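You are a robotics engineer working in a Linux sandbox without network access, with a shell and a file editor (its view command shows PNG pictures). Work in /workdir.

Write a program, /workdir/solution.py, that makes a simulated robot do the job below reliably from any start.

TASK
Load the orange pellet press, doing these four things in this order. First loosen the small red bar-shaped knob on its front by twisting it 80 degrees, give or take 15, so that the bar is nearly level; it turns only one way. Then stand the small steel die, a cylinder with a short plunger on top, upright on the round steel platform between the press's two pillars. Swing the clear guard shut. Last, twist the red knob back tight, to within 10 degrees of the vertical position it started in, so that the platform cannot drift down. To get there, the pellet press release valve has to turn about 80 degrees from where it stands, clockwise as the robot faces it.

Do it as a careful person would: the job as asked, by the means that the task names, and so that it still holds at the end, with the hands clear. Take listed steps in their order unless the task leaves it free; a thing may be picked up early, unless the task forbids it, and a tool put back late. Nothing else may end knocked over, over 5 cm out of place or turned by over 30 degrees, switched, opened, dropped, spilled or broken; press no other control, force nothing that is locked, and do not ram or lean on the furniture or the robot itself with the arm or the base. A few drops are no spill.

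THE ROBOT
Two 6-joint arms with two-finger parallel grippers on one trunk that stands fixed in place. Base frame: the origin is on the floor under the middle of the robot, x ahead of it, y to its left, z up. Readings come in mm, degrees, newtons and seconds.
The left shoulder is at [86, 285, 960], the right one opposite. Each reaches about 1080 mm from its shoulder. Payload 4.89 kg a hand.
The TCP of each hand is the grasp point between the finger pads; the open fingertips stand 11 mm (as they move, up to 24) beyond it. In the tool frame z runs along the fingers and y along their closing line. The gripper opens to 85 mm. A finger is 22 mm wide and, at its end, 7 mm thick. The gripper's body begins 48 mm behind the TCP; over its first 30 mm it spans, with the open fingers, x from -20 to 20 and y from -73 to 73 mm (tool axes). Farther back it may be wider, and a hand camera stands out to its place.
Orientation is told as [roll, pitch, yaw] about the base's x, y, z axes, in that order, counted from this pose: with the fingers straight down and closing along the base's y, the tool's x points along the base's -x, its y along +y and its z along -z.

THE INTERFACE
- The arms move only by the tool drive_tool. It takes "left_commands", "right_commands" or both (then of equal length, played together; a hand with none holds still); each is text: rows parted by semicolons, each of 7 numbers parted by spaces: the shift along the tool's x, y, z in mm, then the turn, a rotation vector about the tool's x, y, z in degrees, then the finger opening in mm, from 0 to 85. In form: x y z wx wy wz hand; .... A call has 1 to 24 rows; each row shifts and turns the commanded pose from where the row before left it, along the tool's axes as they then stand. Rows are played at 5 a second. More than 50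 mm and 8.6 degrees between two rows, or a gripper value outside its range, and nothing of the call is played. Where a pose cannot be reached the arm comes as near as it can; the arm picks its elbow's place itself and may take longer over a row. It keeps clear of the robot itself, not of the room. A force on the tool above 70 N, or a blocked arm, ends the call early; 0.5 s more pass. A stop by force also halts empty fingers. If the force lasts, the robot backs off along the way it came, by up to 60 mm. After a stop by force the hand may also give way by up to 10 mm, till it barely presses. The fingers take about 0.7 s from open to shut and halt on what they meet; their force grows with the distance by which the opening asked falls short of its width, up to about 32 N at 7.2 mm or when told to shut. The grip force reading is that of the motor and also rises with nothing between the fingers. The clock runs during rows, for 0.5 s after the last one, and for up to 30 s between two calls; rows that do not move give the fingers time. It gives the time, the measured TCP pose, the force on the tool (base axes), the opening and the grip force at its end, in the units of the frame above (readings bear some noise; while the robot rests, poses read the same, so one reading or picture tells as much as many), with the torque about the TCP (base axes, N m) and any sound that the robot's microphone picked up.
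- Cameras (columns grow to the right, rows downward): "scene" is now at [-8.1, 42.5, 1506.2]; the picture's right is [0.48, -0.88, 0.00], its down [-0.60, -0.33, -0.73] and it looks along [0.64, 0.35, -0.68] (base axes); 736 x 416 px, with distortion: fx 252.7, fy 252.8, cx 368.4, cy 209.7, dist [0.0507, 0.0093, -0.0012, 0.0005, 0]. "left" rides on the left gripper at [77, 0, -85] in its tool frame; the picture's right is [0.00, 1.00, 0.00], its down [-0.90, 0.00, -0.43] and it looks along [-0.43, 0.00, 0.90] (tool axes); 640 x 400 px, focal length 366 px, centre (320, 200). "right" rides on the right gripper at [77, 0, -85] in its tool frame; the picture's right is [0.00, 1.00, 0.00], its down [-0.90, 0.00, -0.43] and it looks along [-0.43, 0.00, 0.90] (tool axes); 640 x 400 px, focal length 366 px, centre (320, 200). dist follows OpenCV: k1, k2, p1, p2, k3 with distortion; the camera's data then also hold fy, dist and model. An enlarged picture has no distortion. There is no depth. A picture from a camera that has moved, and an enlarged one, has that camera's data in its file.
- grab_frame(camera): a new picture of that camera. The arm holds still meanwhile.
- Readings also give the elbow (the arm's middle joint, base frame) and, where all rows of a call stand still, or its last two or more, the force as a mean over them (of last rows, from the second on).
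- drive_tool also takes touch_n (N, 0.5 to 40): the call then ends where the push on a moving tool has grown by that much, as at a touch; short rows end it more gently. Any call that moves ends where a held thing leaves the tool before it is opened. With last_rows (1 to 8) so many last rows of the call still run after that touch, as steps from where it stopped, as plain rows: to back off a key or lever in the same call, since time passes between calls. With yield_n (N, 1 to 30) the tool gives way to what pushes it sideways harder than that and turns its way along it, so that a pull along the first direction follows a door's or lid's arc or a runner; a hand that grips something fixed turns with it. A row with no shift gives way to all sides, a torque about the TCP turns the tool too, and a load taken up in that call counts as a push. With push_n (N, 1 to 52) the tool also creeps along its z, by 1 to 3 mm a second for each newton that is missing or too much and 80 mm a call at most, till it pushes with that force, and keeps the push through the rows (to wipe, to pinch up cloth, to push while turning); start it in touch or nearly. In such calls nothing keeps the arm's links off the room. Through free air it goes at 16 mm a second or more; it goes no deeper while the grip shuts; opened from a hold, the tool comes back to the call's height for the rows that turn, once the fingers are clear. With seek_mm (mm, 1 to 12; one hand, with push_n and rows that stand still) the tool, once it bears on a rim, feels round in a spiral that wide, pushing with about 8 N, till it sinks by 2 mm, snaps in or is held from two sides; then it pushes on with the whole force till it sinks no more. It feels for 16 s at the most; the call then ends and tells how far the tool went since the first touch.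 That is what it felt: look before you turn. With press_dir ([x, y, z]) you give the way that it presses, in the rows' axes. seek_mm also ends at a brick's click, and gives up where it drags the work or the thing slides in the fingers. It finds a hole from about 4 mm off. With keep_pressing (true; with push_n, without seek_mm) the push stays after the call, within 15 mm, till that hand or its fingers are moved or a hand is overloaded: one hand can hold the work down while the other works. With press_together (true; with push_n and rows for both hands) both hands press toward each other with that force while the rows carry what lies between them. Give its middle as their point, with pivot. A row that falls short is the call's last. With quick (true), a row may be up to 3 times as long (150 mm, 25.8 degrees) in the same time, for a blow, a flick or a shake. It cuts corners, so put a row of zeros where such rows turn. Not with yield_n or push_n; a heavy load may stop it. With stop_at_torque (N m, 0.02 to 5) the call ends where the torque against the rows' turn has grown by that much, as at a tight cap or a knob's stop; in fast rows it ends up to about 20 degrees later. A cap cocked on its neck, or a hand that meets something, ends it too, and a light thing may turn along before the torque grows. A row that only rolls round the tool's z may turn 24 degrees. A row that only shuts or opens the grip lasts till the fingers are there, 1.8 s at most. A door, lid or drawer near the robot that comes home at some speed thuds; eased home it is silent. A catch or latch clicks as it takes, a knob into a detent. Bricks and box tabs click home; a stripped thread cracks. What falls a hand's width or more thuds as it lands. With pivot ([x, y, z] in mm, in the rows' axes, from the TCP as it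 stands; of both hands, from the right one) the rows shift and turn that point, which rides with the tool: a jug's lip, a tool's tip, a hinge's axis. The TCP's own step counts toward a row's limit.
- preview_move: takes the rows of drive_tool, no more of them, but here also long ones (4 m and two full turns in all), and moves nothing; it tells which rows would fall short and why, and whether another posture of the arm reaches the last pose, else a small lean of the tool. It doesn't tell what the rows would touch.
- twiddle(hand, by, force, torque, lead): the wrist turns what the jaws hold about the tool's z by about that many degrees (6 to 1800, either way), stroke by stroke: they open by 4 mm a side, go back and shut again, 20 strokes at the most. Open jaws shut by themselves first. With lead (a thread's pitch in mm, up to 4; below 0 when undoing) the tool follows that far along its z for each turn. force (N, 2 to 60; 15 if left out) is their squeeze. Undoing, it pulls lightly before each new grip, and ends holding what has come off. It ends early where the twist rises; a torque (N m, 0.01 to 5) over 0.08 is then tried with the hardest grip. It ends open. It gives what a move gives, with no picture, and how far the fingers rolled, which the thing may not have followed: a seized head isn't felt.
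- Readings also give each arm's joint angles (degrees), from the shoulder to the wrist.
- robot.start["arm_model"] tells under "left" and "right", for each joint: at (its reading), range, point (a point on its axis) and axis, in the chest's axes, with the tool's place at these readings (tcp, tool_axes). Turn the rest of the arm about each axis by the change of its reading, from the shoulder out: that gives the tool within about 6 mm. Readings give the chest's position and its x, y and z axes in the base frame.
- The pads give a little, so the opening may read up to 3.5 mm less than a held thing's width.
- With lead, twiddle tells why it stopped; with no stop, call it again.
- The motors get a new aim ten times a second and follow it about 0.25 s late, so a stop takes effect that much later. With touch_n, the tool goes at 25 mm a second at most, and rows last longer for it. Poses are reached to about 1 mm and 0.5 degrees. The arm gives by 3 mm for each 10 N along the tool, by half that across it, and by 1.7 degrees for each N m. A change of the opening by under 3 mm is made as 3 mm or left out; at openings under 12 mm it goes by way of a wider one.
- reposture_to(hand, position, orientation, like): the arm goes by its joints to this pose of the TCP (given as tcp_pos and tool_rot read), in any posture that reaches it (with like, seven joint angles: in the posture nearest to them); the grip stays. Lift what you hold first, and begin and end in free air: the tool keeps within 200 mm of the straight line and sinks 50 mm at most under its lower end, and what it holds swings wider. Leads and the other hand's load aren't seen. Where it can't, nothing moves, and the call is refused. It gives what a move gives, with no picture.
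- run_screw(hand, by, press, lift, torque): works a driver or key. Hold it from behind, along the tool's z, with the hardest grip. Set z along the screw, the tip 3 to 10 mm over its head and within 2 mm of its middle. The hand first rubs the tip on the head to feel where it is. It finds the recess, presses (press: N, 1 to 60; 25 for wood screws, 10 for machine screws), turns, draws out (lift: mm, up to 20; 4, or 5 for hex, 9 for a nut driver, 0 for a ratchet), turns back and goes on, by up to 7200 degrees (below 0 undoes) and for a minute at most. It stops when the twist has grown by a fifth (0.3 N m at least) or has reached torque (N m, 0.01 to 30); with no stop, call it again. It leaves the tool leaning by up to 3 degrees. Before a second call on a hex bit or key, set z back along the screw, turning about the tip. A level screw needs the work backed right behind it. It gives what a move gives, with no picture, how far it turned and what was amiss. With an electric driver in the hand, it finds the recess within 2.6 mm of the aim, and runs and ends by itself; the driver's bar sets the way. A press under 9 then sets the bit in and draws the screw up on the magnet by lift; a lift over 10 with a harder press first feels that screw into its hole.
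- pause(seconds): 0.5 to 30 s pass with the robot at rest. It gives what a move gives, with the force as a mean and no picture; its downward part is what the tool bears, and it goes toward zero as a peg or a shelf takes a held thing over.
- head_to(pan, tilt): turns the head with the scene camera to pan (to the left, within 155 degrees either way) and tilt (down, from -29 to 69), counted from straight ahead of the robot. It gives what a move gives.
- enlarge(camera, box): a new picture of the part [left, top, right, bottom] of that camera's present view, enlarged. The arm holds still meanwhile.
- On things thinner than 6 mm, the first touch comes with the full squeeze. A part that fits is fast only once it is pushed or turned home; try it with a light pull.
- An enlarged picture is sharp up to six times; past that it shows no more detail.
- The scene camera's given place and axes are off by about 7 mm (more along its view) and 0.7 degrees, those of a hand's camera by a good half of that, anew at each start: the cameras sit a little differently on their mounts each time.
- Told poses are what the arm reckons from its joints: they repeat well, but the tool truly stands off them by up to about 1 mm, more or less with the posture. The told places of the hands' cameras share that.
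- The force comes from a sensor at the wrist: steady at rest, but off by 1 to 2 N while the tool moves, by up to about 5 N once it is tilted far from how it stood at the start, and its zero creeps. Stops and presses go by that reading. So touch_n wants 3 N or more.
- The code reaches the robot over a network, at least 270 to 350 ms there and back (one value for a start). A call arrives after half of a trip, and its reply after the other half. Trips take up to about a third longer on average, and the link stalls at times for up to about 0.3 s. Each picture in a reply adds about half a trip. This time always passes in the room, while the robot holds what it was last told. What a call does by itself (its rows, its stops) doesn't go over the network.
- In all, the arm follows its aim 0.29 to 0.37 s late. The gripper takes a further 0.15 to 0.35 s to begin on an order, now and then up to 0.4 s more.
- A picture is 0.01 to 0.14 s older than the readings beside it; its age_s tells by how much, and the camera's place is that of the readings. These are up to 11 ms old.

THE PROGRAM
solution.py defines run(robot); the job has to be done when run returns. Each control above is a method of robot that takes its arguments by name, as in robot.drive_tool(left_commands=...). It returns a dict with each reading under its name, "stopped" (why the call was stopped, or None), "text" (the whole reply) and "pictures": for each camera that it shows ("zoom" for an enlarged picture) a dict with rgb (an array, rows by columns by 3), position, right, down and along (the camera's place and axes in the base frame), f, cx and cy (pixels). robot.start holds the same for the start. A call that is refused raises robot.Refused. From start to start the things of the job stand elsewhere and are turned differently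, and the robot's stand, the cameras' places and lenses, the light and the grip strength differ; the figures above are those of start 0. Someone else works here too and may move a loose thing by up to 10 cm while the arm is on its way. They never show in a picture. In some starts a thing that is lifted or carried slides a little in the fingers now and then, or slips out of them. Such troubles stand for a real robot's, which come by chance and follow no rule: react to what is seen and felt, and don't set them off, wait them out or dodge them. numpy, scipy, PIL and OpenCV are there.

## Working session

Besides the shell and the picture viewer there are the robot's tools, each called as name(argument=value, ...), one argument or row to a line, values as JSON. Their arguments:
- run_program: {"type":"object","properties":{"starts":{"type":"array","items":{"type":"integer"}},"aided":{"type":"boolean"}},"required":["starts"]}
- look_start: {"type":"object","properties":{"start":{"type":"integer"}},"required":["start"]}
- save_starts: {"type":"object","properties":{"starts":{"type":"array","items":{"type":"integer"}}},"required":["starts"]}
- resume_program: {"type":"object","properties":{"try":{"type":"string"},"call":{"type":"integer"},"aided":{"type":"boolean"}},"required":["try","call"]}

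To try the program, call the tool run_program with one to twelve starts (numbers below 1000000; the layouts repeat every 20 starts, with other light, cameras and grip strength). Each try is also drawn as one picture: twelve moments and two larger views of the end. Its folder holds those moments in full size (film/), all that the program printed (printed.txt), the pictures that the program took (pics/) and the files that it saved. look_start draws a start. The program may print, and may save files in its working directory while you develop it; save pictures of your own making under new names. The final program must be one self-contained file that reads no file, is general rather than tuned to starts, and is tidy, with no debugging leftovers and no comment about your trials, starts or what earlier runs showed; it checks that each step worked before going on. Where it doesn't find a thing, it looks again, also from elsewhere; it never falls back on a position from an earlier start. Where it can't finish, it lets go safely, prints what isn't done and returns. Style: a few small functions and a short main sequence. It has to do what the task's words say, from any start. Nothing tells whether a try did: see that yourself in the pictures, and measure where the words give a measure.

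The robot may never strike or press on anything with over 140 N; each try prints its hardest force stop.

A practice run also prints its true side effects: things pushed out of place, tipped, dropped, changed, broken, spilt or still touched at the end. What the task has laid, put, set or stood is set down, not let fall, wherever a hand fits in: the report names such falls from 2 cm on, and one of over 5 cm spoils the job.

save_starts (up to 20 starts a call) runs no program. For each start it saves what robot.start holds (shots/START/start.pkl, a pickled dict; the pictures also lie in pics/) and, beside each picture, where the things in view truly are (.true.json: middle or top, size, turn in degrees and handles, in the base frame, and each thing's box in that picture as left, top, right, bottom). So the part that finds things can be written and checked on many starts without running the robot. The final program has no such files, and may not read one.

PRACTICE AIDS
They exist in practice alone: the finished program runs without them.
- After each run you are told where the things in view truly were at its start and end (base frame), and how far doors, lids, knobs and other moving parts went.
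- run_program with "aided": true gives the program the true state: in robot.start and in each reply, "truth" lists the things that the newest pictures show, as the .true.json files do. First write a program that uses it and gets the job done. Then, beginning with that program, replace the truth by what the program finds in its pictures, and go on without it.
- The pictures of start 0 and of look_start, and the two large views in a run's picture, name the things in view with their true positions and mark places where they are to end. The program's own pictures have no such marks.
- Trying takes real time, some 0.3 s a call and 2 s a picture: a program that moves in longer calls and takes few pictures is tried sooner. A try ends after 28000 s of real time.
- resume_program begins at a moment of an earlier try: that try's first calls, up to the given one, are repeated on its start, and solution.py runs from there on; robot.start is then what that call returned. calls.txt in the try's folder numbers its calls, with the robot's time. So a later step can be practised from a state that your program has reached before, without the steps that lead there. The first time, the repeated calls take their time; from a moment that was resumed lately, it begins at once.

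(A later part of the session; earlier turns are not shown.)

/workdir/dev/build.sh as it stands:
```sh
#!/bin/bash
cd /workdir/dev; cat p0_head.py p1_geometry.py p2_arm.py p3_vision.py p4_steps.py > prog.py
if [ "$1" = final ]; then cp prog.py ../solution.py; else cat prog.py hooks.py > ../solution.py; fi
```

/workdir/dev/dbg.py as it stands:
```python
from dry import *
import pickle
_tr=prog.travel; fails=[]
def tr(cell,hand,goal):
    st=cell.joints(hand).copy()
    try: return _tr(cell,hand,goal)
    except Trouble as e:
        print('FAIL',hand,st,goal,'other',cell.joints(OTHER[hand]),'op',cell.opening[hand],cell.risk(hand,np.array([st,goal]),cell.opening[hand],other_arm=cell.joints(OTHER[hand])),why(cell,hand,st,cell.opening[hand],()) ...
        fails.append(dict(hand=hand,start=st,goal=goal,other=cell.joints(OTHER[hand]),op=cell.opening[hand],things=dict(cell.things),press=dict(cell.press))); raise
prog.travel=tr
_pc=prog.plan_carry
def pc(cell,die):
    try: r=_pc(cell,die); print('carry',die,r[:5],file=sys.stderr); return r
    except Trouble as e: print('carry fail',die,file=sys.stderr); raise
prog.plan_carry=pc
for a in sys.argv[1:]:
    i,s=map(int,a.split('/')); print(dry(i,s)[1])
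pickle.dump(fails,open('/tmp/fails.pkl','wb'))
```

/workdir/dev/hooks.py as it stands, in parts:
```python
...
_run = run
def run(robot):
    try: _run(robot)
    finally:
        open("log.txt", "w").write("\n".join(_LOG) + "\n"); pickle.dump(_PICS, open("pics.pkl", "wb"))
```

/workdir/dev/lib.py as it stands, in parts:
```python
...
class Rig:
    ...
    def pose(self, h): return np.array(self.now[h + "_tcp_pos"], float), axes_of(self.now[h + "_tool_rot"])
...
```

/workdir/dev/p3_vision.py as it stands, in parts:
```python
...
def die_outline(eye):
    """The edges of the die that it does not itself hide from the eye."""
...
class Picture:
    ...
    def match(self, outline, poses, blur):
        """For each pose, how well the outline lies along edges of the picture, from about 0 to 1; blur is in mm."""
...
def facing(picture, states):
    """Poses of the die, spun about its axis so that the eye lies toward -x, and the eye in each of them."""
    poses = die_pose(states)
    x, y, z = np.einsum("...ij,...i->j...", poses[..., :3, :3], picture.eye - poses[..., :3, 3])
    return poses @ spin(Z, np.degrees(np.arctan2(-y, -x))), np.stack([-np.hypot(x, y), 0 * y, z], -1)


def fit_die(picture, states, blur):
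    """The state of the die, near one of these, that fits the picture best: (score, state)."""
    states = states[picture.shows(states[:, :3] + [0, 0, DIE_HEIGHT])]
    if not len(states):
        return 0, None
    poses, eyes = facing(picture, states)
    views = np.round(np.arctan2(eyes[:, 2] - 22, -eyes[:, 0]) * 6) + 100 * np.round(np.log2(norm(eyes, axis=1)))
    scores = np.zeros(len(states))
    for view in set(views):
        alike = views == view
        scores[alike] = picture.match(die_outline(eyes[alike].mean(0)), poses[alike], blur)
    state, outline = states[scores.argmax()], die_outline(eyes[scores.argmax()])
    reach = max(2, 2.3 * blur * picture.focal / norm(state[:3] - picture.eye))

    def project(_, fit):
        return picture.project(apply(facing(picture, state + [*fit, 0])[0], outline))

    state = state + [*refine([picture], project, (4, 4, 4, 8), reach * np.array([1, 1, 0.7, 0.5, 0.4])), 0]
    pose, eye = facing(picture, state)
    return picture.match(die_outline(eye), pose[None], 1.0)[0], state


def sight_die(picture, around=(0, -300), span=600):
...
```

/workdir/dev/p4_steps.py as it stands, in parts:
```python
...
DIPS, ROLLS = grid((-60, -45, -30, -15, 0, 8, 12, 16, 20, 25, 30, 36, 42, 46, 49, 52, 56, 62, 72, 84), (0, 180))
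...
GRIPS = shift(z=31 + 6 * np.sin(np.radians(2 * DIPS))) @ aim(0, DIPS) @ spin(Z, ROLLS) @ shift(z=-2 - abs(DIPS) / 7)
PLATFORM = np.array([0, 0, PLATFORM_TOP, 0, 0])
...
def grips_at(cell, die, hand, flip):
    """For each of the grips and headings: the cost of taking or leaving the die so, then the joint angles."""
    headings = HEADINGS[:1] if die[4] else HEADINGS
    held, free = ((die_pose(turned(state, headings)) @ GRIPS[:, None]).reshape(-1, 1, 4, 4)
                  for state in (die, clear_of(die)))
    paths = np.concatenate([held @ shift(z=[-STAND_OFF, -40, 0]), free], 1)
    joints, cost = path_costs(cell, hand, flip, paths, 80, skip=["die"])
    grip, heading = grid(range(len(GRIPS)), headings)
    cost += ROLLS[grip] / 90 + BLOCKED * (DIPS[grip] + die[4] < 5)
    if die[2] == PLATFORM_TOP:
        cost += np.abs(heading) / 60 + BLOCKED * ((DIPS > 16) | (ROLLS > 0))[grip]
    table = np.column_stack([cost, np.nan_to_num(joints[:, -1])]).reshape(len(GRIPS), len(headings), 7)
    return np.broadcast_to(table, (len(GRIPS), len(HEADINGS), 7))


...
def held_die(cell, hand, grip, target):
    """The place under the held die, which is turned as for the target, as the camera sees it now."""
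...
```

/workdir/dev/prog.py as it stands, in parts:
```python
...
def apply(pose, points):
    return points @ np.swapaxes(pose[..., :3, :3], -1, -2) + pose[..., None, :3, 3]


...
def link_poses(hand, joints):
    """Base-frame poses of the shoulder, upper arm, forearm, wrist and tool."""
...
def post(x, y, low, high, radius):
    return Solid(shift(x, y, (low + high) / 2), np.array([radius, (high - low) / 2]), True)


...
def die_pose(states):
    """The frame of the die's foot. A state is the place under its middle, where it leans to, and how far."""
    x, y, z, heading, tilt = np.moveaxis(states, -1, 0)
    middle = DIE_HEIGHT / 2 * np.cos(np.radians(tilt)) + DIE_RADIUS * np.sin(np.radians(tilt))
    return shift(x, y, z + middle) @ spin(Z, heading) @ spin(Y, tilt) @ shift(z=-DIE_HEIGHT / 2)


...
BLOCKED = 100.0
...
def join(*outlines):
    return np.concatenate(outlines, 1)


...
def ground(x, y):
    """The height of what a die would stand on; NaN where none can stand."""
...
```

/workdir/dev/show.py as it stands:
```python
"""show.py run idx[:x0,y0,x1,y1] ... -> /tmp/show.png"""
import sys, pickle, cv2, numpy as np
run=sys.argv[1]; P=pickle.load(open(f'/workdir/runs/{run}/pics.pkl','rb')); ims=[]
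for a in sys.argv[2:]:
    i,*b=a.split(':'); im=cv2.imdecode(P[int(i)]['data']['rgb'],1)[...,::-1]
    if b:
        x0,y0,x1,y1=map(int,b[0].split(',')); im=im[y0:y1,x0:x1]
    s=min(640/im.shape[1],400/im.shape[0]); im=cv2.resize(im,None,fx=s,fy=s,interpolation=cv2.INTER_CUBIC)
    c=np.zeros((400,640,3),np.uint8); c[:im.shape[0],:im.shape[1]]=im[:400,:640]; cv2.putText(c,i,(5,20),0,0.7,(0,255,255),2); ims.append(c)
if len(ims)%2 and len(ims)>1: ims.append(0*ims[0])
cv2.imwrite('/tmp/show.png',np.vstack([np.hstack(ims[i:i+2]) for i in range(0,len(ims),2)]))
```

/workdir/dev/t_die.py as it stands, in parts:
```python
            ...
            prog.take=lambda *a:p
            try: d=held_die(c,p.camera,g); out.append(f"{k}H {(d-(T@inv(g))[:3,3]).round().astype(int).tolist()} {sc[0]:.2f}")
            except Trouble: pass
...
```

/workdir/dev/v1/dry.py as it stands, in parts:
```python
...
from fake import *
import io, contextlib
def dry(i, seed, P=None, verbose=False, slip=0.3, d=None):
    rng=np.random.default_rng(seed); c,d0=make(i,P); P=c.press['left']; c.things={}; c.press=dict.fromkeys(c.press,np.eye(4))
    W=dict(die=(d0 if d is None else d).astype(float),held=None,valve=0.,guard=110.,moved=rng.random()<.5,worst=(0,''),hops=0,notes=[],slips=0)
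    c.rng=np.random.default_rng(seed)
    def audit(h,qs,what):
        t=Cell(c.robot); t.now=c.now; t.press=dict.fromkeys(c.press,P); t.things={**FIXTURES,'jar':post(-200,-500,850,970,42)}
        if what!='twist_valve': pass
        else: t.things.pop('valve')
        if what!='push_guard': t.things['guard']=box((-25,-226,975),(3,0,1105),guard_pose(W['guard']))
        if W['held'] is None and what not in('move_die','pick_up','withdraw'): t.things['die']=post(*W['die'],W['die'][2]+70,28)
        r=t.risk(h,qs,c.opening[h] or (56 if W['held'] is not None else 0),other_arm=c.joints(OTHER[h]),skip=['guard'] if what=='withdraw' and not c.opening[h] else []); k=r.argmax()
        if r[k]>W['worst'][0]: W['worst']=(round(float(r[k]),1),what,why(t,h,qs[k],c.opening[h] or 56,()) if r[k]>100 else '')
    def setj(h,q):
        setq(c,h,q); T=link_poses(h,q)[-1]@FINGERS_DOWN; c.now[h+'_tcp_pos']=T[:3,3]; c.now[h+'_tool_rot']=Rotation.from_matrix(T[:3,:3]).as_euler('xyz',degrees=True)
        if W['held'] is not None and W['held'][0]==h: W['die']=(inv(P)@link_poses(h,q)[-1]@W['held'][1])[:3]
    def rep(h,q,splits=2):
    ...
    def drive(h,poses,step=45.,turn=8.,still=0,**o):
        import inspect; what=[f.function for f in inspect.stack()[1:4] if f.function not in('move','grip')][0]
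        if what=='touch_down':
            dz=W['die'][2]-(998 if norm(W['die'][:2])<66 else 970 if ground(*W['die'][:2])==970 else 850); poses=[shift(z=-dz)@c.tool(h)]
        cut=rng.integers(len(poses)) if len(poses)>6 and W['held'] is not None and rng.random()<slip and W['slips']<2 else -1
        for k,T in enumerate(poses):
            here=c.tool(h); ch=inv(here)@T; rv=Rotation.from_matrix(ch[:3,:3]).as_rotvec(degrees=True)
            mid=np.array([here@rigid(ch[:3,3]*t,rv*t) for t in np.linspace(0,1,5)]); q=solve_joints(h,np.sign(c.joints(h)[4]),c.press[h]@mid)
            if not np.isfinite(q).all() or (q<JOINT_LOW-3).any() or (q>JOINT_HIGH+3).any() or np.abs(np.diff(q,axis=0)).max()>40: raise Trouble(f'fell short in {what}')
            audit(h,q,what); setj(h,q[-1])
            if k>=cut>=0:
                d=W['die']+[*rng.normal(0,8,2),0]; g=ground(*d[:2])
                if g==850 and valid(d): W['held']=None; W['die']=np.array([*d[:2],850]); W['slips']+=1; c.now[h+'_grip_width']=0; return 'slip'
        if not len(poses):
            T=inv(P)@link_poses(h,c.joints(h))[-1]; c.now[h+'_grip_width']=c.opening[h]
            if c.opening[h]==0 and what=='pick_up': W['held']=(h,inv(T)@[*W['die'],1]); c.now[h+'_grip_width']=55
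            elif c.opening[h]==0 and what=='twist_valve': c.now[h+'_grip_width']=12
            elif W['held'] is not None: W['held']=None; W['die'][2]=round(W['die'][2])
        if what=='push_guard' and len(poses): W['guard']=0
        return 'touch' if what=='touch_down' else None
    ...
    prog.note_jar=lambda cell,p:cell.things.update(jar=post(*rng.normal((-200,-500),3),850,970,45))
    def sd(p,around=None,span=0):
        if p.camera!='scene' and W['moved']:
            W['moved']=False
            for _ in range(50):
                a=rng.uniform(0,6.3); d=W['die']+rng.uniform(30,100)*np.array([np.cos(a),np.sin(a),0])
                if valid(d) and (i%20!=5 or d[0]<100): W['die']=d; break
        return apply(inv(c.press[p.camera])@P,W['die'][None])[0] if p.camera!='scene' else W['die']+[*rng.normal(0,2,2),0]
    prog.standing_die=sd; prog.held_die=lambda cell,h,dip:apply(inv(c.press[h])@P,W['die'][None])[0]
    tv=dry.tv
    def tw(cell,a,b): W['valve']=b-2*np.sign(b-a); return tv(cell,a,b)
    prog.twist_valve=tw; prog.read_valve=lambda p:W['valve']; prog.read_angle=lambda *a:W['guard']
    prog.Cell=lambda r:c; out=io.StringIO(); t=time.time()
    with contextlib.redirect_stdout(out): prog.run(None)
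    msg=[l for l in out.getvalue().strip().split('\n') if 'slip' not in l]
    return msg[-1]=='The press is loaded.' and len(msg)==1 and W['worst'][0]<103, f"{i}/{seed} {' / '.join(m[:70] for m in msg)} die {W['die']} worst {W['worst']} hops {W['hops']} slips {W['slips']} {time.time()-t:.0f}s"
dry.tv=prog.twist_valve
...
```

```bash
cd /workdir/dev; export OMP_NUM_THREADS=1; python - <<'E'
s=open('dry.py').read()
s=s.replace("W=dict(die=(d0 if d is None else d).astype(float),","W=dict(die=np.r_[d0 if d is None else d,0,0].astype(float),")
s=s.replace("t.things['die']=post(*W['die'],W['die'][2]+70,28)","t.things['die']=post(*W['die'][:3],W['die'][2]+70,28)")
s=s.replace("W['die']=(inv(P)@link_poses(h,q)[-1]@W['held'][1])[:3]","W['die']=state_of(inv(P)@link_poses(h,q)[-1]@W['held'][1])")
s=s.replace("def dry(","""def state_of(T):
    tilt=np.degrees(np.arccos(np.clip(T[2,2],-1,1))); head=np.degrees(np.arctan2(T[1,2],T[0,2])) if tilt>2 else 0; tilt=0 if tilt<2 else 90 if tilt>88 else tilt
    return np.r_[T[:3,3]-die_pose(np.array([0,0,0,head,tilt]))[:3,3],head,tilt]
def reframe(T,d): return state_of(T@die_pose(d))
def dry(""")
s=s.replace("d=W['die']+[*rng.normal(0,8,2),0]; g=ground(*d[:2])","d=W['die']+[*rng.normal(0,8,2),0,0,0]; g=ground(*d[:2])")
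s=s.replace("W['die']=np.array([*d[:2],850]);","W['die']=np.array([*d[:2],850,*((rng.uniform(-180,180),90) if d[4]>40 or rng.random()<LIE else (0,0))]);")
s=s.replace("W['held']=(h,inv(T)@[*W['die'],1])","W['held']=(h,inv(T)@die_pose(W['die']))")
s=s.replace("np.array([np.cos(a),np.sin(a),0])","np.array([np.cos(a),np.sin(a),0,0,0])")
s=s.replace("return apply(inv(c.press[p.camera])@P,W['die'][None])[0] if p.camera!='scene' else W['die']+[*rng.normal(0,2,2),0]","r=reframe(inv(c.press[p.camera])@P,W['die']) if p.camera!='scene' else W['die']+[*rng.normal(0,2,2),0,0,0]; r[2]=round(r[2]); return r")
s=s.replace("prog.standing_die=sd; prog.held_die=lambda cell,h,dip:apply(inv(c.press[h])@P,W['die'][None])[0]","prog.sight_die=sd; prog.held_die=lambda cell,h,*a:reframe(inv(c.press[h])@P,W['die'])[:3]")
s=s.replace("import io, contextlib","import io, contextlib, os\nLIE=float(os.environ.get('LIE',.3)); SLIP=float(os.environ.get('SLIP',.3))").replace("slip=0.3","slip=SLIP")
s=s.replace("' / '.join(m[:70] for m in msg)","' / '.join(m[:70] for m in dict.fromkeys(msg))")
open('dry.py','w').write(s)
E
export LIE=1 SLIP=0.8; (timeout 570 python dry.py 0:1 0 1 2 3 4 5 6 7 8 9 > /tmp/a.txt 2>&1 &  timeout 570 python dry.py 0:1 10 11 12 13 14 15 16 17 18 19 > /tmp/b.txt 2>&1; wait); cat /tmp/a.txt /tmp/b.txt | cut -c1-330
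```

```text
OK  0/0 The press is loaded. die [ -0.8  -1.5 998.    0.    0. ] worst (1.4, 'move_die', '') hops 74 slips 2 29s
OK  1/1 The press is loaded. die [  0.4   0.4 998.    0.    0. ] worst (1.6, 'travel', '') hops 86 slips 0 21s
OK  2/2 The press is loaded. die [  0.3  -0.7 998.    0.    0. ] worst (1.4, 'twist_valve', '') hops 88 slips 2 65s
OK  3/3 The press is loaded. die [ -1.   4. 998.   0.   0.] worst (2.0, 'withdraw', '') hops 65 slips 2 30s
OK  4/4 The press is loaded. die [ -1.9   0.3 998.    0.    0. ] worst (1.3, 'twist_valve', '') hops 77 slips 2 31s
OK  5/5 The press is loaded. die [  0.9   2.  998.    0.    0. ] worst (2.5, 'pick_up', '') hops 74 slips 2 24s
BAD 6/6 Stopped: the die does not get onto the platform. Not done: stand the d die [-219.6 -269.4  850.   130.    90. ] worst (1.4, 'twist_valve', '') hops 69 slips 2 71s
OK  7/7 The press is loaded. die [ -0.6  -0.7 998.    0.    0. ] worst (1.4, 'move_die', '') hops 74 slips 2 31s
BAD 8/8 Trying the die again: no grip takes the die any nearer to the platform / Stopped: the die does not get onto the platform. Not done: stand the d die [-168.4 -133.2  850.   -17.2   90. ] worst (1.9, 'move_die', '') hops 55 slips 2 86s
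OK  9/9 The press is loaded. die [ -0.5  -1.  998.    0.    0. ] worst (1.8, 'withdraw', '') hops 56 slips 0 7s
done 10
OK  10/10 The press is loaded. die [  0.6  -0.5 998.    0.    0. ] worst (1.4, 'twist_valve', '') hops 77 slips 2 42s
OK  11/11 The press is loaded. die [  0.9  -2.2 998.    0.    0. ] worst (1.4, 'twist_valve', '') hops 70 slips 0 22s
OK  12/12 The press is loaded. die [ -0.1   1.2 998.    0.    0. ] worst (1.4, 'touch_down', '') hops 59 slips 0 30s
OK  13/13 The press is loaded. die [ -0.4  -0.3 998.    0.    0. ] worst (1.7, 'touch_down', '') hops 76 slips 2 21s
OK  14/14 The press is loaded. die [  1.2  -1.1 998.    0.    0. ] worst (1.4, 'touch_down', '') hops 82 slips 2 35s
OK  15/15 The press is loaded. die [ -1.7   1.2 998.    0.    0. ] worst (1.3, 'twist_valve', '') hops 56 slips 0 13s
OK  16/16 The press is loaded. die [ -1.7  -0.8 998.    0.    0. ] worst (1.3, 'twist_valve', '') hops 55 slips 0 13s
OK  17/17 The press is loaded. die [ -0.3  -0.1 998.    0.    0. ] worst (1.5, 'move_die', '') hops 67 slips 1 20s
OK  18/18 The press is loaded. die [  1.9   3.4 998.    0.    0. ] worst (2.3, 'pick_up', '') hops 78 slips 2 30s
OK  19/19 The press is loaded. die [  0.8   0.5 998.    0.    0. ] worst (1.4, 'move_die', '') hops 67 slips 2 39s
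done 10
```

resume_program(
  try="runs/018_start210",
  call=84,
)

```text
start 210: the program crashed; ended at 157 s after 2 calls; force stops 0; side effects: die tipped; picture: runs/019_start210/film.png
truly, at the start (base frame, mm): pellet press release valve middle [749.0, 140.0, 910.0], turned to 0.0 degrees (shut 0.0, open 90.0); filled pellet die middle [963.0, -233.0, 872.0], turned -123.0 degrees; pellet press ram top [900.0, 200.0, 998.0], turned -90.0 degrees; pellet press guard middle [720.0, 353.0, 1040.0], turned to 110.0 degrees (shut 0.0, open 110.0)
truly, at the end (base frame, mm): pellet press release valve middle [749.0, 140.0, 910.0], turned to 78.3 degrees (shut 0.0, open 90.0); filled pellet die middle [690.0, 99.0, 878.0], turned 117.0 degrees; pellet press guard middle [720.0, 353.0, 1040.0], turned to 110.0 degrees (shut 0.0, open 110.0); pellet press pump lever middle [814.0, 30.0, 1178.0], turned to -0.0 degrees (shut 0.0, open 32.0); die plunger middle [719.0, 114.0, 878.0], slid to 1.4 (shut 0.0, open 4.0); pellet press gauge needle middle [742.0, 264.0, 910.0], turned to -0.0 degrees (shut 0.0, open 245.0); pellet press ram middle [900.0, 200.0, 985.0], slid to -0.0 (shut 0.0, open 16.0); pellet press middle [887.0, 165.0, 1013.0], turned -90.0 degrees; milling jar middle [700.0, -300.0, 910.0], turned -90.0 degrees
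truly, parts that move: pellet press release valve turns from 0 (shut) to 90 (open) degrees: 0 at the start, 0 to 78.8 on the way, 78.3 at the end; pellet press guard turns from 0 (shut) to 110 (open) degrees: 110 at the start, 110 to 110 on the way, 110 at the end; pellet press pump lever turns from 0 (shut) to 32 (open) degrees: -0 at the start, -0 to -0 on the way, -0 at the end; pellet press gauge needle turns from 0 (shut) to 245 (open) degrees: -0 at the start, -0 to -0 on the way, -0 at the end; pellet press ram slides from 0 (shut) to 16 (open) mm: -0 at the start, -0 to -0 on the way, -0 at the end; powder bench first top drawer slides from 0 (shut) to 370 (open) mm: 0 at the start, 0 to 0 on the way, 0 at the end; powder bench first upper drawer slides from 0 (shut) to 370 (open) mm: 0 at the start, 0 to 0 on the way, 0 at the end; die plunger slides from 0 (shut) to 4 (open) mm: 0 at the start, 0 to 1.4 on the way, 1.4 at the end
Traceback (most recent call last):
  File "solution.py", line 1146, in run
    try: _run(robot)
         ~~~~^^^^^^^
  File "solution.py", line 1089, in run
    step()
    ~~~~^^
  File "solution.py", line 1081, in <lambda>
    steps = [("find the press and the die", lambda: look_round(cell)),
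                                                    ~~~~~~~~~~^^^^^^
  File "solution.py", line 775, in look_round
    find_press(cell)
    ~~~~~~~~~~^^^^^^
  File "solution.py", line 633, in find_press
    if not spot_press(cell):
           ~~~~~~~~~~^^^^^^
  File "solution.py", line 626, in spot_press
    if area > 8000 and fit_press(cell, [head_view(cell, point + [0, 0, 30], 1000)], guess, 100, range(-66, 67, 3)):
                                        ~~~~~~~~~^^^^^^^^^^^^^^^^^^^^^^^^^^^^^^^^
  File "solution.py", line 569, in head_view
    lens = cell.robot.start["pictures"]["scene"]
           ~~~~~~~~~~~~~~~~~~~~~~~~~~~~^^^^^^^^^
KeyError: 'scene'
```

```bash
cd /workdir/dev; export OMP_NUM_THREADS=1; python - <<'E'
s=open('hooks.py').read()
s=s.replace('''def run(robot):
    try: _run(robot)''','''def run(robot):
    if robot.start["time"] > 1:
        robot.start["pictures"] = robot.grab_frame(camera="scene")["pictures"]; sv = set_valve
        def skip(cell, goal, tol):
            if goal > 40: cell.valve = 79
            else: sv(cell, goal, tol)
        globals()["set_valve"] = skip
    try: _run(robot)''')
open('hooks.py','w').write(s)
s=open('dbg.py').read()
s=s.replace("print('carry',die,r[:5],file=sys.stderr)","k=np.abs(GRIPS-r.grip).sum((1,2)).argmin(); print('carry',die,r[:2],DIPS[k],ROLLS[k],r.target,file=sys.stderr)")
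s=s.replace("for a in sys.argv","""_cw=prog.carry_way
def cw(*a):
    try: return _cw(*a)
    except Trouble: k=np.abs(GRIPS-a[3]).sum((1,2)).argmin(); print('   noway',a[1:3],DIPS[k],ROLLS[k],a[4],a[5],file=sys.stderr); raise
prog.carry_way=cw
for a in sys.argv""")
open('dbg.py','w').write(s)
E
./build.sh; export LIE=1 SLIP=0.8; (python dbg.py 6/6 2>&1 | head -16 > /tmp/a.txt & python dbg.py 8/8 2>&1 | head -22 > /tmp/b.txt; wait); cat /tmp/a.txt /tmp/b.txt | cut -c1-200
```

```text
carry [ -51.2 -342.2  850.     0.     0. ] ('left', 1) 52 0 [ -88 -100  970    0    0]
carry [-191.8 -262.7  850.  -112.9   90. ] ('left', 1) 20 0 [-220 -270  850 -130   90]
carry [-212.3 -265.9  850.  -141.5   90. ] ('left', 1) 30 0 [-220 -270  850  180   90]
carry [-220. -270.  850. -180.   90.] ('left', 1) 36 0 [-220 -270  850  180   90]
carry [-220. -270.  850. -180.   90.] ('left', 1) 36 0 [-220 -270  850  180   90]
carry [-220. -270.  850. -180.   90.] ('left', 1) 36 0 [-220 -270  850  180   90]
carry [-220. -270.  850. -180.   90.] ('left', 1) 36 0 [-220 -270  850  180   90]
carry [-220. -270.  850. -180.   90.] ('left', 1) 36 0 [-220 -270  850  180   90]
carry [-220. -270.  850. -180.   90.] ('left', 1) 36 0 [-220 -270  850  180   90]
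carry [-220. -270.  850.  180.   90.] ('left', 1) 36 0 [-220 -270  850  130   90]
carry [-220. -270.  850.  130.   90.] ('left', 1) 36 0 [-220 -270  850  180   90]
carry [-220. -270.  850.  180.   90.] ('left', 1) 36 0 [-220 -270  850  130   90]
carry [-220. -270.  850.  130.   90.] ('left', 1) 36 0 [-220 -270  850  180   90]
carry [-220. -270.  850.  180.   90.] ('left', 1) 36 0 [-220 -270  850  130   90]
6/6 Stopped: the die does not get onto the platform. Not done: stand the d die [-219.6 -269.4  850.   130.    90. ] worst (1.4, 'twist_valve', '') hops 69 slips 2 83s
carry [-106.  -376.3  850.     0.     0. ] ('left', -1) 16 0 [  0   0 998   0   0]
carry [-153.2 -354.5  850.     0.     0. ] ('left', -1) 36 0 [ -88 -100  970    0    0]
carry [-224.2 -172.8  850.   -46.4   90. ] ('right', 1) 16 0 [-88 -45 970   0   0]
carry fail [-168.8 -133.1  850.   -17.2   90. ]
carry fail [-168.6 -130.2  850.   -17.2   90. ]
carry fail [-165.3 -134.9  850.   -17.2   90. ]
carry fail [-166.  -134.8  850.   -17.2   90. ]
carry fail [-168.4 -133.2  850.   -17.2   90. ]
carry fail [-170.3 -133.5  850.   -17.2   90. ]
carry fail [-170.7 -135.6  850.   -17.2   90. ]
carry fail [-167.1 -128.1  850.   -17.2   90. ]
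carry fail [-168.3 -134.6  850.   -17.2   90. ]
carry fail [-164.9 -133.8  850.   -17.2   90. ]
carry fail [-167.2 -132.8  850.   -17.2   90. ]
8/8 Trying the die again: no grip takes the die any nearer to the platform / Stopped: the die does not get onto the platform. Not done: stand the d die [-168.4 -133.2  850.   -17.2   90. ] worst (1.9,
```

resume_program(
  try="runs/018_start210",
  call=84,
)

```text
start 210: the program ran to its end; ended at 646 s after 172 calls; force stops 0; side effects: die tipped; picture: runs/020_start210/film.png
truly, at the start (base frame, mm): pellet press release valve middle [749.0, 140.0, 910.0], turned to 0.0 degrees (shut 0.0, open 90.0); filled pellet die middle [963.0, -233.0, 872.0], turned -123.0 degrees; pellet press ram top [900.0, 200.0, 998.0], turned -90.0 degrees; pellet press guard middle [720.0, 353.0, 1040.0], turned to 110.0 degrees (shut 0.0, open 110.0)
truly, at the end (base frame, mm): pellet press release valve middle [749.0, 140.0, 910.0], turned to 78.3 degrees (shut 0.0, open 90.0); filled pellet die middle [682.0, -71.0, 878.0], turned -141.0 degrees; pellet press ram top [900.0, 200.0, 998.0], turned -90.0 degrees; pellet press guard middle [720.0, 353.0, 1040.0], turned to 110.0 degrees (shut 0.0, open 110.0)
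truly, parts that move: pellet press release valve turns from 0 (shut) to 90 (open) degrees: 0 at the start, 0 to 78.3 on the way, 78.3 at the end; pellet press guard turns from 0 (shut) to 110 (open) degrees: 110 at the start, 110 to 110 on the way, 110 at the end; pellet press pump lever turns from 0 (shut) to 32 (open) degrees: -0 at the start, -0 to -0 on the way, -0 at the end; die plunger slides from 0 (shut) to 4 (open) mm: 1.4 at the start, 1.4 to 1.4 on the way, 1.4 at the end; pellet press ram slides from 0 (shut) to 16 (open) mm: -0 at the start, -0 to -0 on the way, -0 at the end; pellet press gauge needle turns from 0 (shut) to 245 (open) degrees: -0 at the start, -0 to -0 on the way, -0 at the end; powder bench first top drawer slides from 0 (shut) to 370 (open) mm: 0 at the start, 0 to 0 on the way, 0 at the end; powder bench first upper drawer slides from 0 (shut) to 370 (open) mm: 0 at the start, 0 to 0 on the way, 0 at the end
Looking for the die again: the die is not between the fingers
Looking for the die again: the die is not between the fingers
Stopped: the die does not get onto the platform. Not done: stand the die on the platform, shut the guard, tighten the valve, clear the hands.
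```

```bash
cd /workdir/dev; sed -n '/plan_carry/,$p' ../runs/020_start210/log.txt | grep -v -E ' rep |route|choose' | cut -c1-150 | head -52
```

```text
  > plan_carry (array([-213.2, -102.7,  850. ,   26.2,   90. ]), 'right', 1, (-15, 180), 26, array([-220, -270,  850,  130,   90]), 26) cpu 8.0
228.2 pic#7 right 
233.1 pic#8 right 
238.3 pic#9 right 
  > fit_press (True, 'right', [901.23, 198.16, -0.27], array([1.2, 3. , 4. ])) cpu 0.4 score last 0.69 top 0.78
240.8 r x3  [-383.8  -68.8 1187.8] F [1.  1.1 0. ] T [-0.09, 0.16, -0.09] w 80.0 0.1  
254.1 pic#10 right 
  > sight_die [-210.1 -102.6  850.    28.1   90. ] cpu 2.5 score last 0.17 top 0.59
258.8 r x2  [-218.4 -107.2  934.7] F [-0.   0.8  0.4] T [-0.13, 0.04, -0.01] w 80.0 0.1  
262.0 r x11 {'touch_n': 6} [-205.9  -99.9  882. ] F [1.  0.5 0.3] T [-0.07, 0.18, 0.01] w 80.0 0.1  
262.0 pic#11 right 
  > sight_die [-209.4 -102.   850.    27.5   90. ] cpu 2.0 score last 0.16 top 0.63
266.9 r x3  [-205.7 -100.5  882.3] F [-0.   0.2  0.2] T [-0.04, 0.1, -0.05] w 54.0 27.1  
272.7 r x24  [-221.2 -244.3  907. ] F [-0.1  0.8 -9. ] T [-0.11, 0.01, -0.02] w 54.0 26.3  
274.3 r x3  [-222.4 -266.3  907.3] F [ 0.5  0.5 -9.1] T [-0.04, 0.08, 0.0] w 54.0 26.4  
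274.3 pic#12 right 
  > held_die [-219.4 -268.7  872.4] cpu 0.2 score last 0.48 top 0.48
276.6 r x3  [-223.8 -267.5  893.1] F [ 0.1  0.1 -9. ] T [-0.04, 0.03, 0.01] w 54.0 26.0  
280.2 r x22 {'touch_n': 4} [-223.  -268.1  882.4] F [-0.4  0.3 -8.6] T [-0.06, -0.02, 0.02] w 54.0 26.7 stopped in row 14 (right hand): the force on t
282.2 r x3  [-223.  -268.   882.4] F [-0.4  0.4  0.1] T [-0.04, -0.05, -0.01] w 80.8 0.0  
284.2 r x5  [-214.5 -278.6  966. ] F [ 0.1  0.2 -0.5] T [0.02, 0.04, -0.04] w 80.8 0.0  
284.2 pic#13 right 
  > sight_die [-216.9 -271.6  850.   128.8   90. ] cpu 2.7 score last 0.19 top 0.59
  > plan_carry (array([-216.9, -271.6,  850. ,  128.8,   90. ]), 'right', 1, (36, 0), 128, array([-88, -45, 970,   0,   0]), 47) cpu 8.7
304.7 pic#14 right 
  > sight_die [-217.8 -271.7  850.   129.6   90. ] cpu 3.2 score last 0.13 top 0.69
309.9 r x2  [-249.9 -232.5  928.4] F [-0.2  1.3  0.7] T [-0.16, 0.04, -0.05] w 80.8 0.0  
313.3 r x12 {'touch_n': 6} [-229.7 -257.5  883.7] F [-0.   1.6  0.6] T [-0.19, 0.03, -0.08] w 80.4 0.0  
313.3 pic#15 right 
  > sight_die [-216.7 -273.8  850.   -50.    90. ] cpu 2.1 score last 0.28 top 0.81
317.5 r x3  [-229.7 -257.5  883.8] F [-0.1  1.4  0.3] T [-0.18, 0.02, -0.06] w 80.4 0.1  
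319.4 r x5  [-261.2 -219.3  953. ] F [-0.2  1.1  0.4] T [-0.13, 0.01, -0.07] w 80.8 0.1  
319.4 pic#16 right 
  > sight_die [-218.1 -271.2  850.   129.5   90. ] cpu 3.3 score last 0.16 top 0.68
  > plan_carry (array([-218.1, -271.2,  850. ,  129.5,   90. ]), 'right', 1, (36, 0), 129, array([-88, -45, 970,   0,   0]), 42) cpu 9.7
319.4 pic#17 right 
  > sight_die [-218.  -271.3  850.   129.4   90. ] cpu 3.3 score last 0.12 top 0.68
338.2 r x2  [-250.1 -232.1  928.4] F [-0.4  1.3  1. ] T [-0.15, 0.01, -0.04] w 80.8 0.0  
341.6 r x12 {'touch_n': 6} [-229.4 -256.8  883.2] F [-0.   1.2  0.7] T [-0.14, 0.05, -0.05] w 80.4 0.0  
341.6 pic#18 right 
  > sight_die [-216.3 -273.6  850.   -49.1   90. ] cpu 2.0 score last 0.19 top 0.78
345.6 r x3  [-229.4 -256.8  883.3] F [0.1 1.2 0.5] T [-0.16, 0.05, -0.05] w 80.4 0.0  
347.7 r x5  [-261.6 -218.1  952.2] F [0.4 1.4 0.4] T [-0.15, 0.06, -0.11] w 80.8 0.0  
347.7 pic#19 right 
  > sight_die [-218.4 -270.9  850.   -51.6   90. ] cpu 3.3 score last 0.11 top 0.70
  > plan_carry (array([-218.4, -270.9,  850. ,  -51.6,   90. ]), 'right', 1, (16, 0), -51, array([  0,   0, 998,   0,   0]), 49) cpu 9.5
369.9 pic#20 right 
  > sight_die [-216.2 -271.9  850.   129.1   90. ] cpu 2.8 score last 0.27 top 0.61
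  > plan_carry (array([-216.2, -271.9,  850. ,  129.1,   90. ]), 'right', 1, (36, 0), 129, array([-88, -45, 970,   0,   0]), 44) cpu 8.6
401.8 pic#21 right 
  > sight_die [-217.9 -271.8  850.   -51.5   90. ] cpu 3.1 score last 0.14 top 0.73
  > plan_carry (array([-217.9, -271.8,  850. ,  -51.5,   90. ]), 'right', 1, (16, 0), -51, array([  0,   0, 998,   0,   0]), 37) cpu 8.2
```

```bash
cd /workdir/dev; python show.py 020_start210 14 15 19 21
```

```text
(no output)
```

View /tmp/show.png

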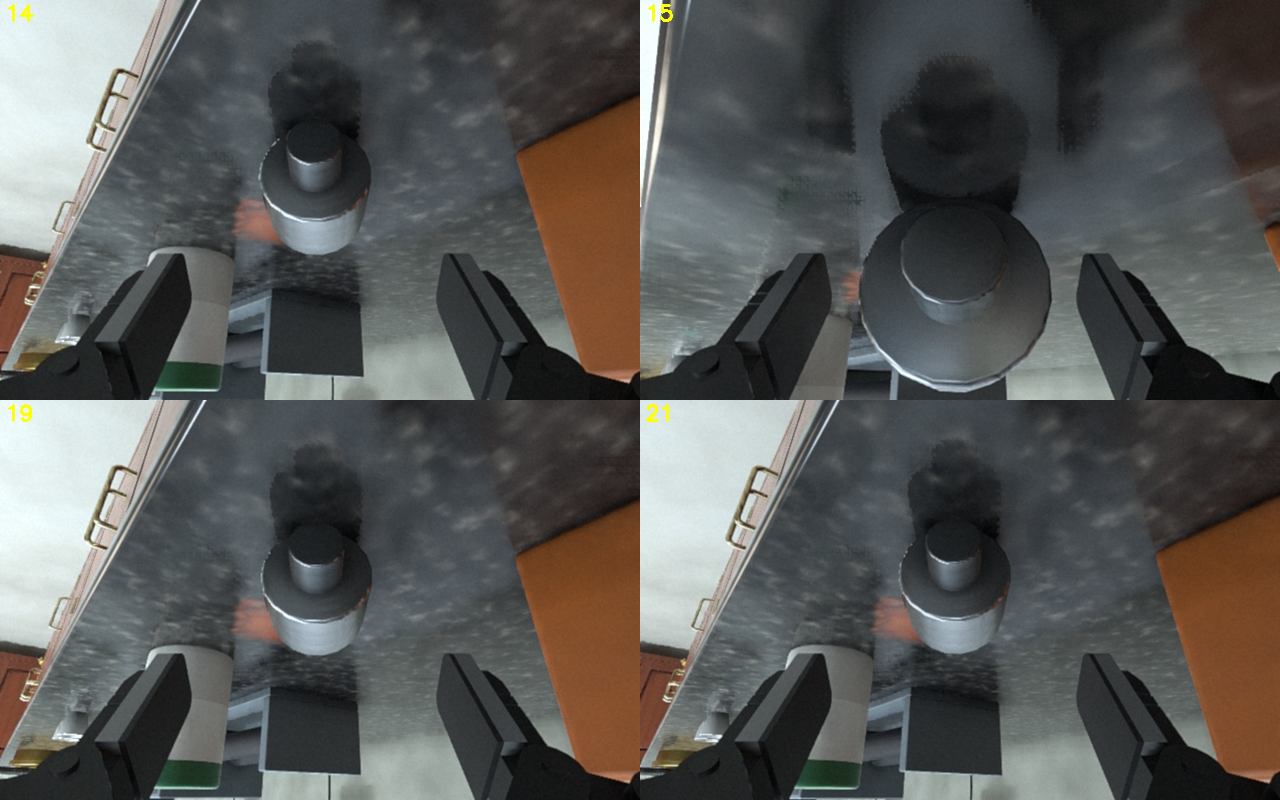

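```bash
cd /workdir/dev; export OMP_NUM_THREADS=1; python - <<'E'
s=open('p3_vision.py').read()
s=s.replace('''    """The state of the die, near one of these, that fits the picture best: (score, state)."""
''','''    """The die's state, near one of these, that fits best, with a score that grows with the edges it accounts for."""
''')
s=s.replace('''    pose, eye = facing(picture, state)
    return picture.match(die_outline(eye), pose[None], 1.0)[0], state
''','''    pose, eye = facing(picture, state)
    outline = die_outline(eye)
    return picture.match(outline, pose[None], 1.0)[0] * np.sqrt(outline.shape[1] / 70), state
''')
open('p3_vision.py','w').write(s)
s=open('p4_steps.py').read()
s=s.replace('cost += ROLLS[grip] / 90 + BLOCKED * (DIPS[grip] + die[4] < 5)','cost += ROLLS[grip] / 90 + (8 if die[4] else BLOCKED * (DIPS[grip] < 5))')
open('p4_steps.py','w').write(s)
s=open('t_die.py').read()
s=s.replace("held_die(c,p.camera,g)","held_die(c,p.camera,g,PLATFORM)")
open('t_die.py','w').write(s)
E
./build.sh; (python t_die.py ../runs/020* ../runs/018_start210 > /tmp/a.txt & python t_die.py ../runs/018_start2[24]* ../runs/017_start20[48] ../runs/015_start[02] > /tmp/b.txt; wait); cat /tmp/a.txt /tmp/b.txt
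```

```text
018_start225 2s [97, -276] 0.69; 7s [97, -276] 0.72; 11r [99, -273] 0.74; 12r [99, -273] 0.70; 13H [2, 0, -9] 0.66; 14r [-89, 10] 0.62; 15l [-87, 9] 0.68; 16l [-88, 9] 0.80; 17l [-87, 9] 0.68; 18l [-87, 9] 0.72; 19l [-87, 9] 0.80; 20H [3, 0, -2] 0.71; 21H [3, 0, -3] 0.65; 22l [-1, 0] 0.64
018_start241 2s [-73, -468] 0.81; 7s [-73, -468] 0.84; 8l [-76, -473] 0.85; 9l [-76, -472] 0.60; 10H [-2, -1, -3] 0.58; 11l [-87, -100] 0.77; 12l [-87, -100] 0.83; 13l [-87, -101] 0.79; 14H [1, -1, -2] 0.75; 15H [2, -1, -2] 0.66; 16l [-1, 0] 0.65
017_start204 2s [37, -454] 0.80; 7s [37, -454] 0.80; 10r [41, -450] 0.82; 11r [41, -450] 0.62; 12H [0, 3, 3] 0.60; 13r [-88, -100] 0.74; 14l [-75, -17] 0.62; 15l [-76, -18] 0.74; 16l [-76, -18] 0.79; 17H [3, 0, 2] 0.63; 18H [3, 0, 2] 0.69; 19l [-1, 0] 0.58
017_start208 2s [-111, -373] 0.76; 6s [-111, -374] 0.76; 7l [-110, -376] 0.79; 8l [-110, -375] 0.52; 9H [-1, 0, 2] 0.51; 10l [-88, -100] 0.65; 11l [-89, -100] 0.76; 12l [-89, -100] 0.77; 13H [2, 0, 1] 0.71; 14H [4, 0, 1] 0.68; 15l [-2, 0] 0.56
015_start0 5s [64, -278] 0.64; 8r [65, -276] 0.75; 9r [64, -277] 0.82; 10r [34, -293] 0.63; 11r [36, -295] 0.65; 12r [36, -296] 0.63; 13r [-110, -306] 0.57; 14l [-111, -305] 0.73; 15l [-111, -305] 0.81; 16H [2, -1, 0] 0.73; 17H [3, -1, 0] 0.68; 18l [-2, 0] 0.60
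015_start2 5s [-97, -480] 0.67; 8r [-96, -478] 0.84; 9r [-96, -478] 0.68; 10H [6, -1, -1] 0.54; 11r [-88, -100] 0.75; 12r [-89, -100] 0.75; 13r [-90, -101] 0.75; 14H [3, 0, 0] 0.66; 15H [3, 0, 0] 0.61; 16r [-3, 1] 0.64Traceback (most recent call last):
  File "/workdir/dev/t_die.py", line 20, in <module>
    else: c=apply(inv(p.info['press']),np.array([n[p.camera+'_tcp_pos']]))[0]; d=sight_die(p,c,180)
                                                                                 ~~~~~~~~~^^^^^^^^^
  File "/workdir/dev/prog.py", line 744, in sight_die
    score, state = fit_die(picture, states(2.5, 0, 0), 1.3)
                   ~~~~~~~^^^^^^^^^^^^^^^^^^^^^^^^^^^^^^^^^
  File "/workdir/dev/t_die.py", line 5, in f
    def f(*a): r=_f(*a); sc.append(r[0]); return r
                 ~~^^^^
  File "/workdir/dev/prog.py", line 724, in fit_die
    scores[alike] = picture.match(die_outline(eyes[alike].mean(0)), poses[alike], blur)
                    ~~~~~~~~~~~~~^^^^^^^^^^^^^^^^^^^^^^^^^^^^^^^^^^^^^^^^^^^^^^^^^^^^^^
  File "/workdir/dev/prog.py", line 516, in match
    distance = np.median(norm(apply(poses, outline[0, :1])[:, 0] - self.eye, axis=-1))
                              ~~~~~~~~~~~~~~~~~~~~~~~~~~~~^^^^^^
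IndexError: index 0 is out of bounds for axis 1 with size 0
```

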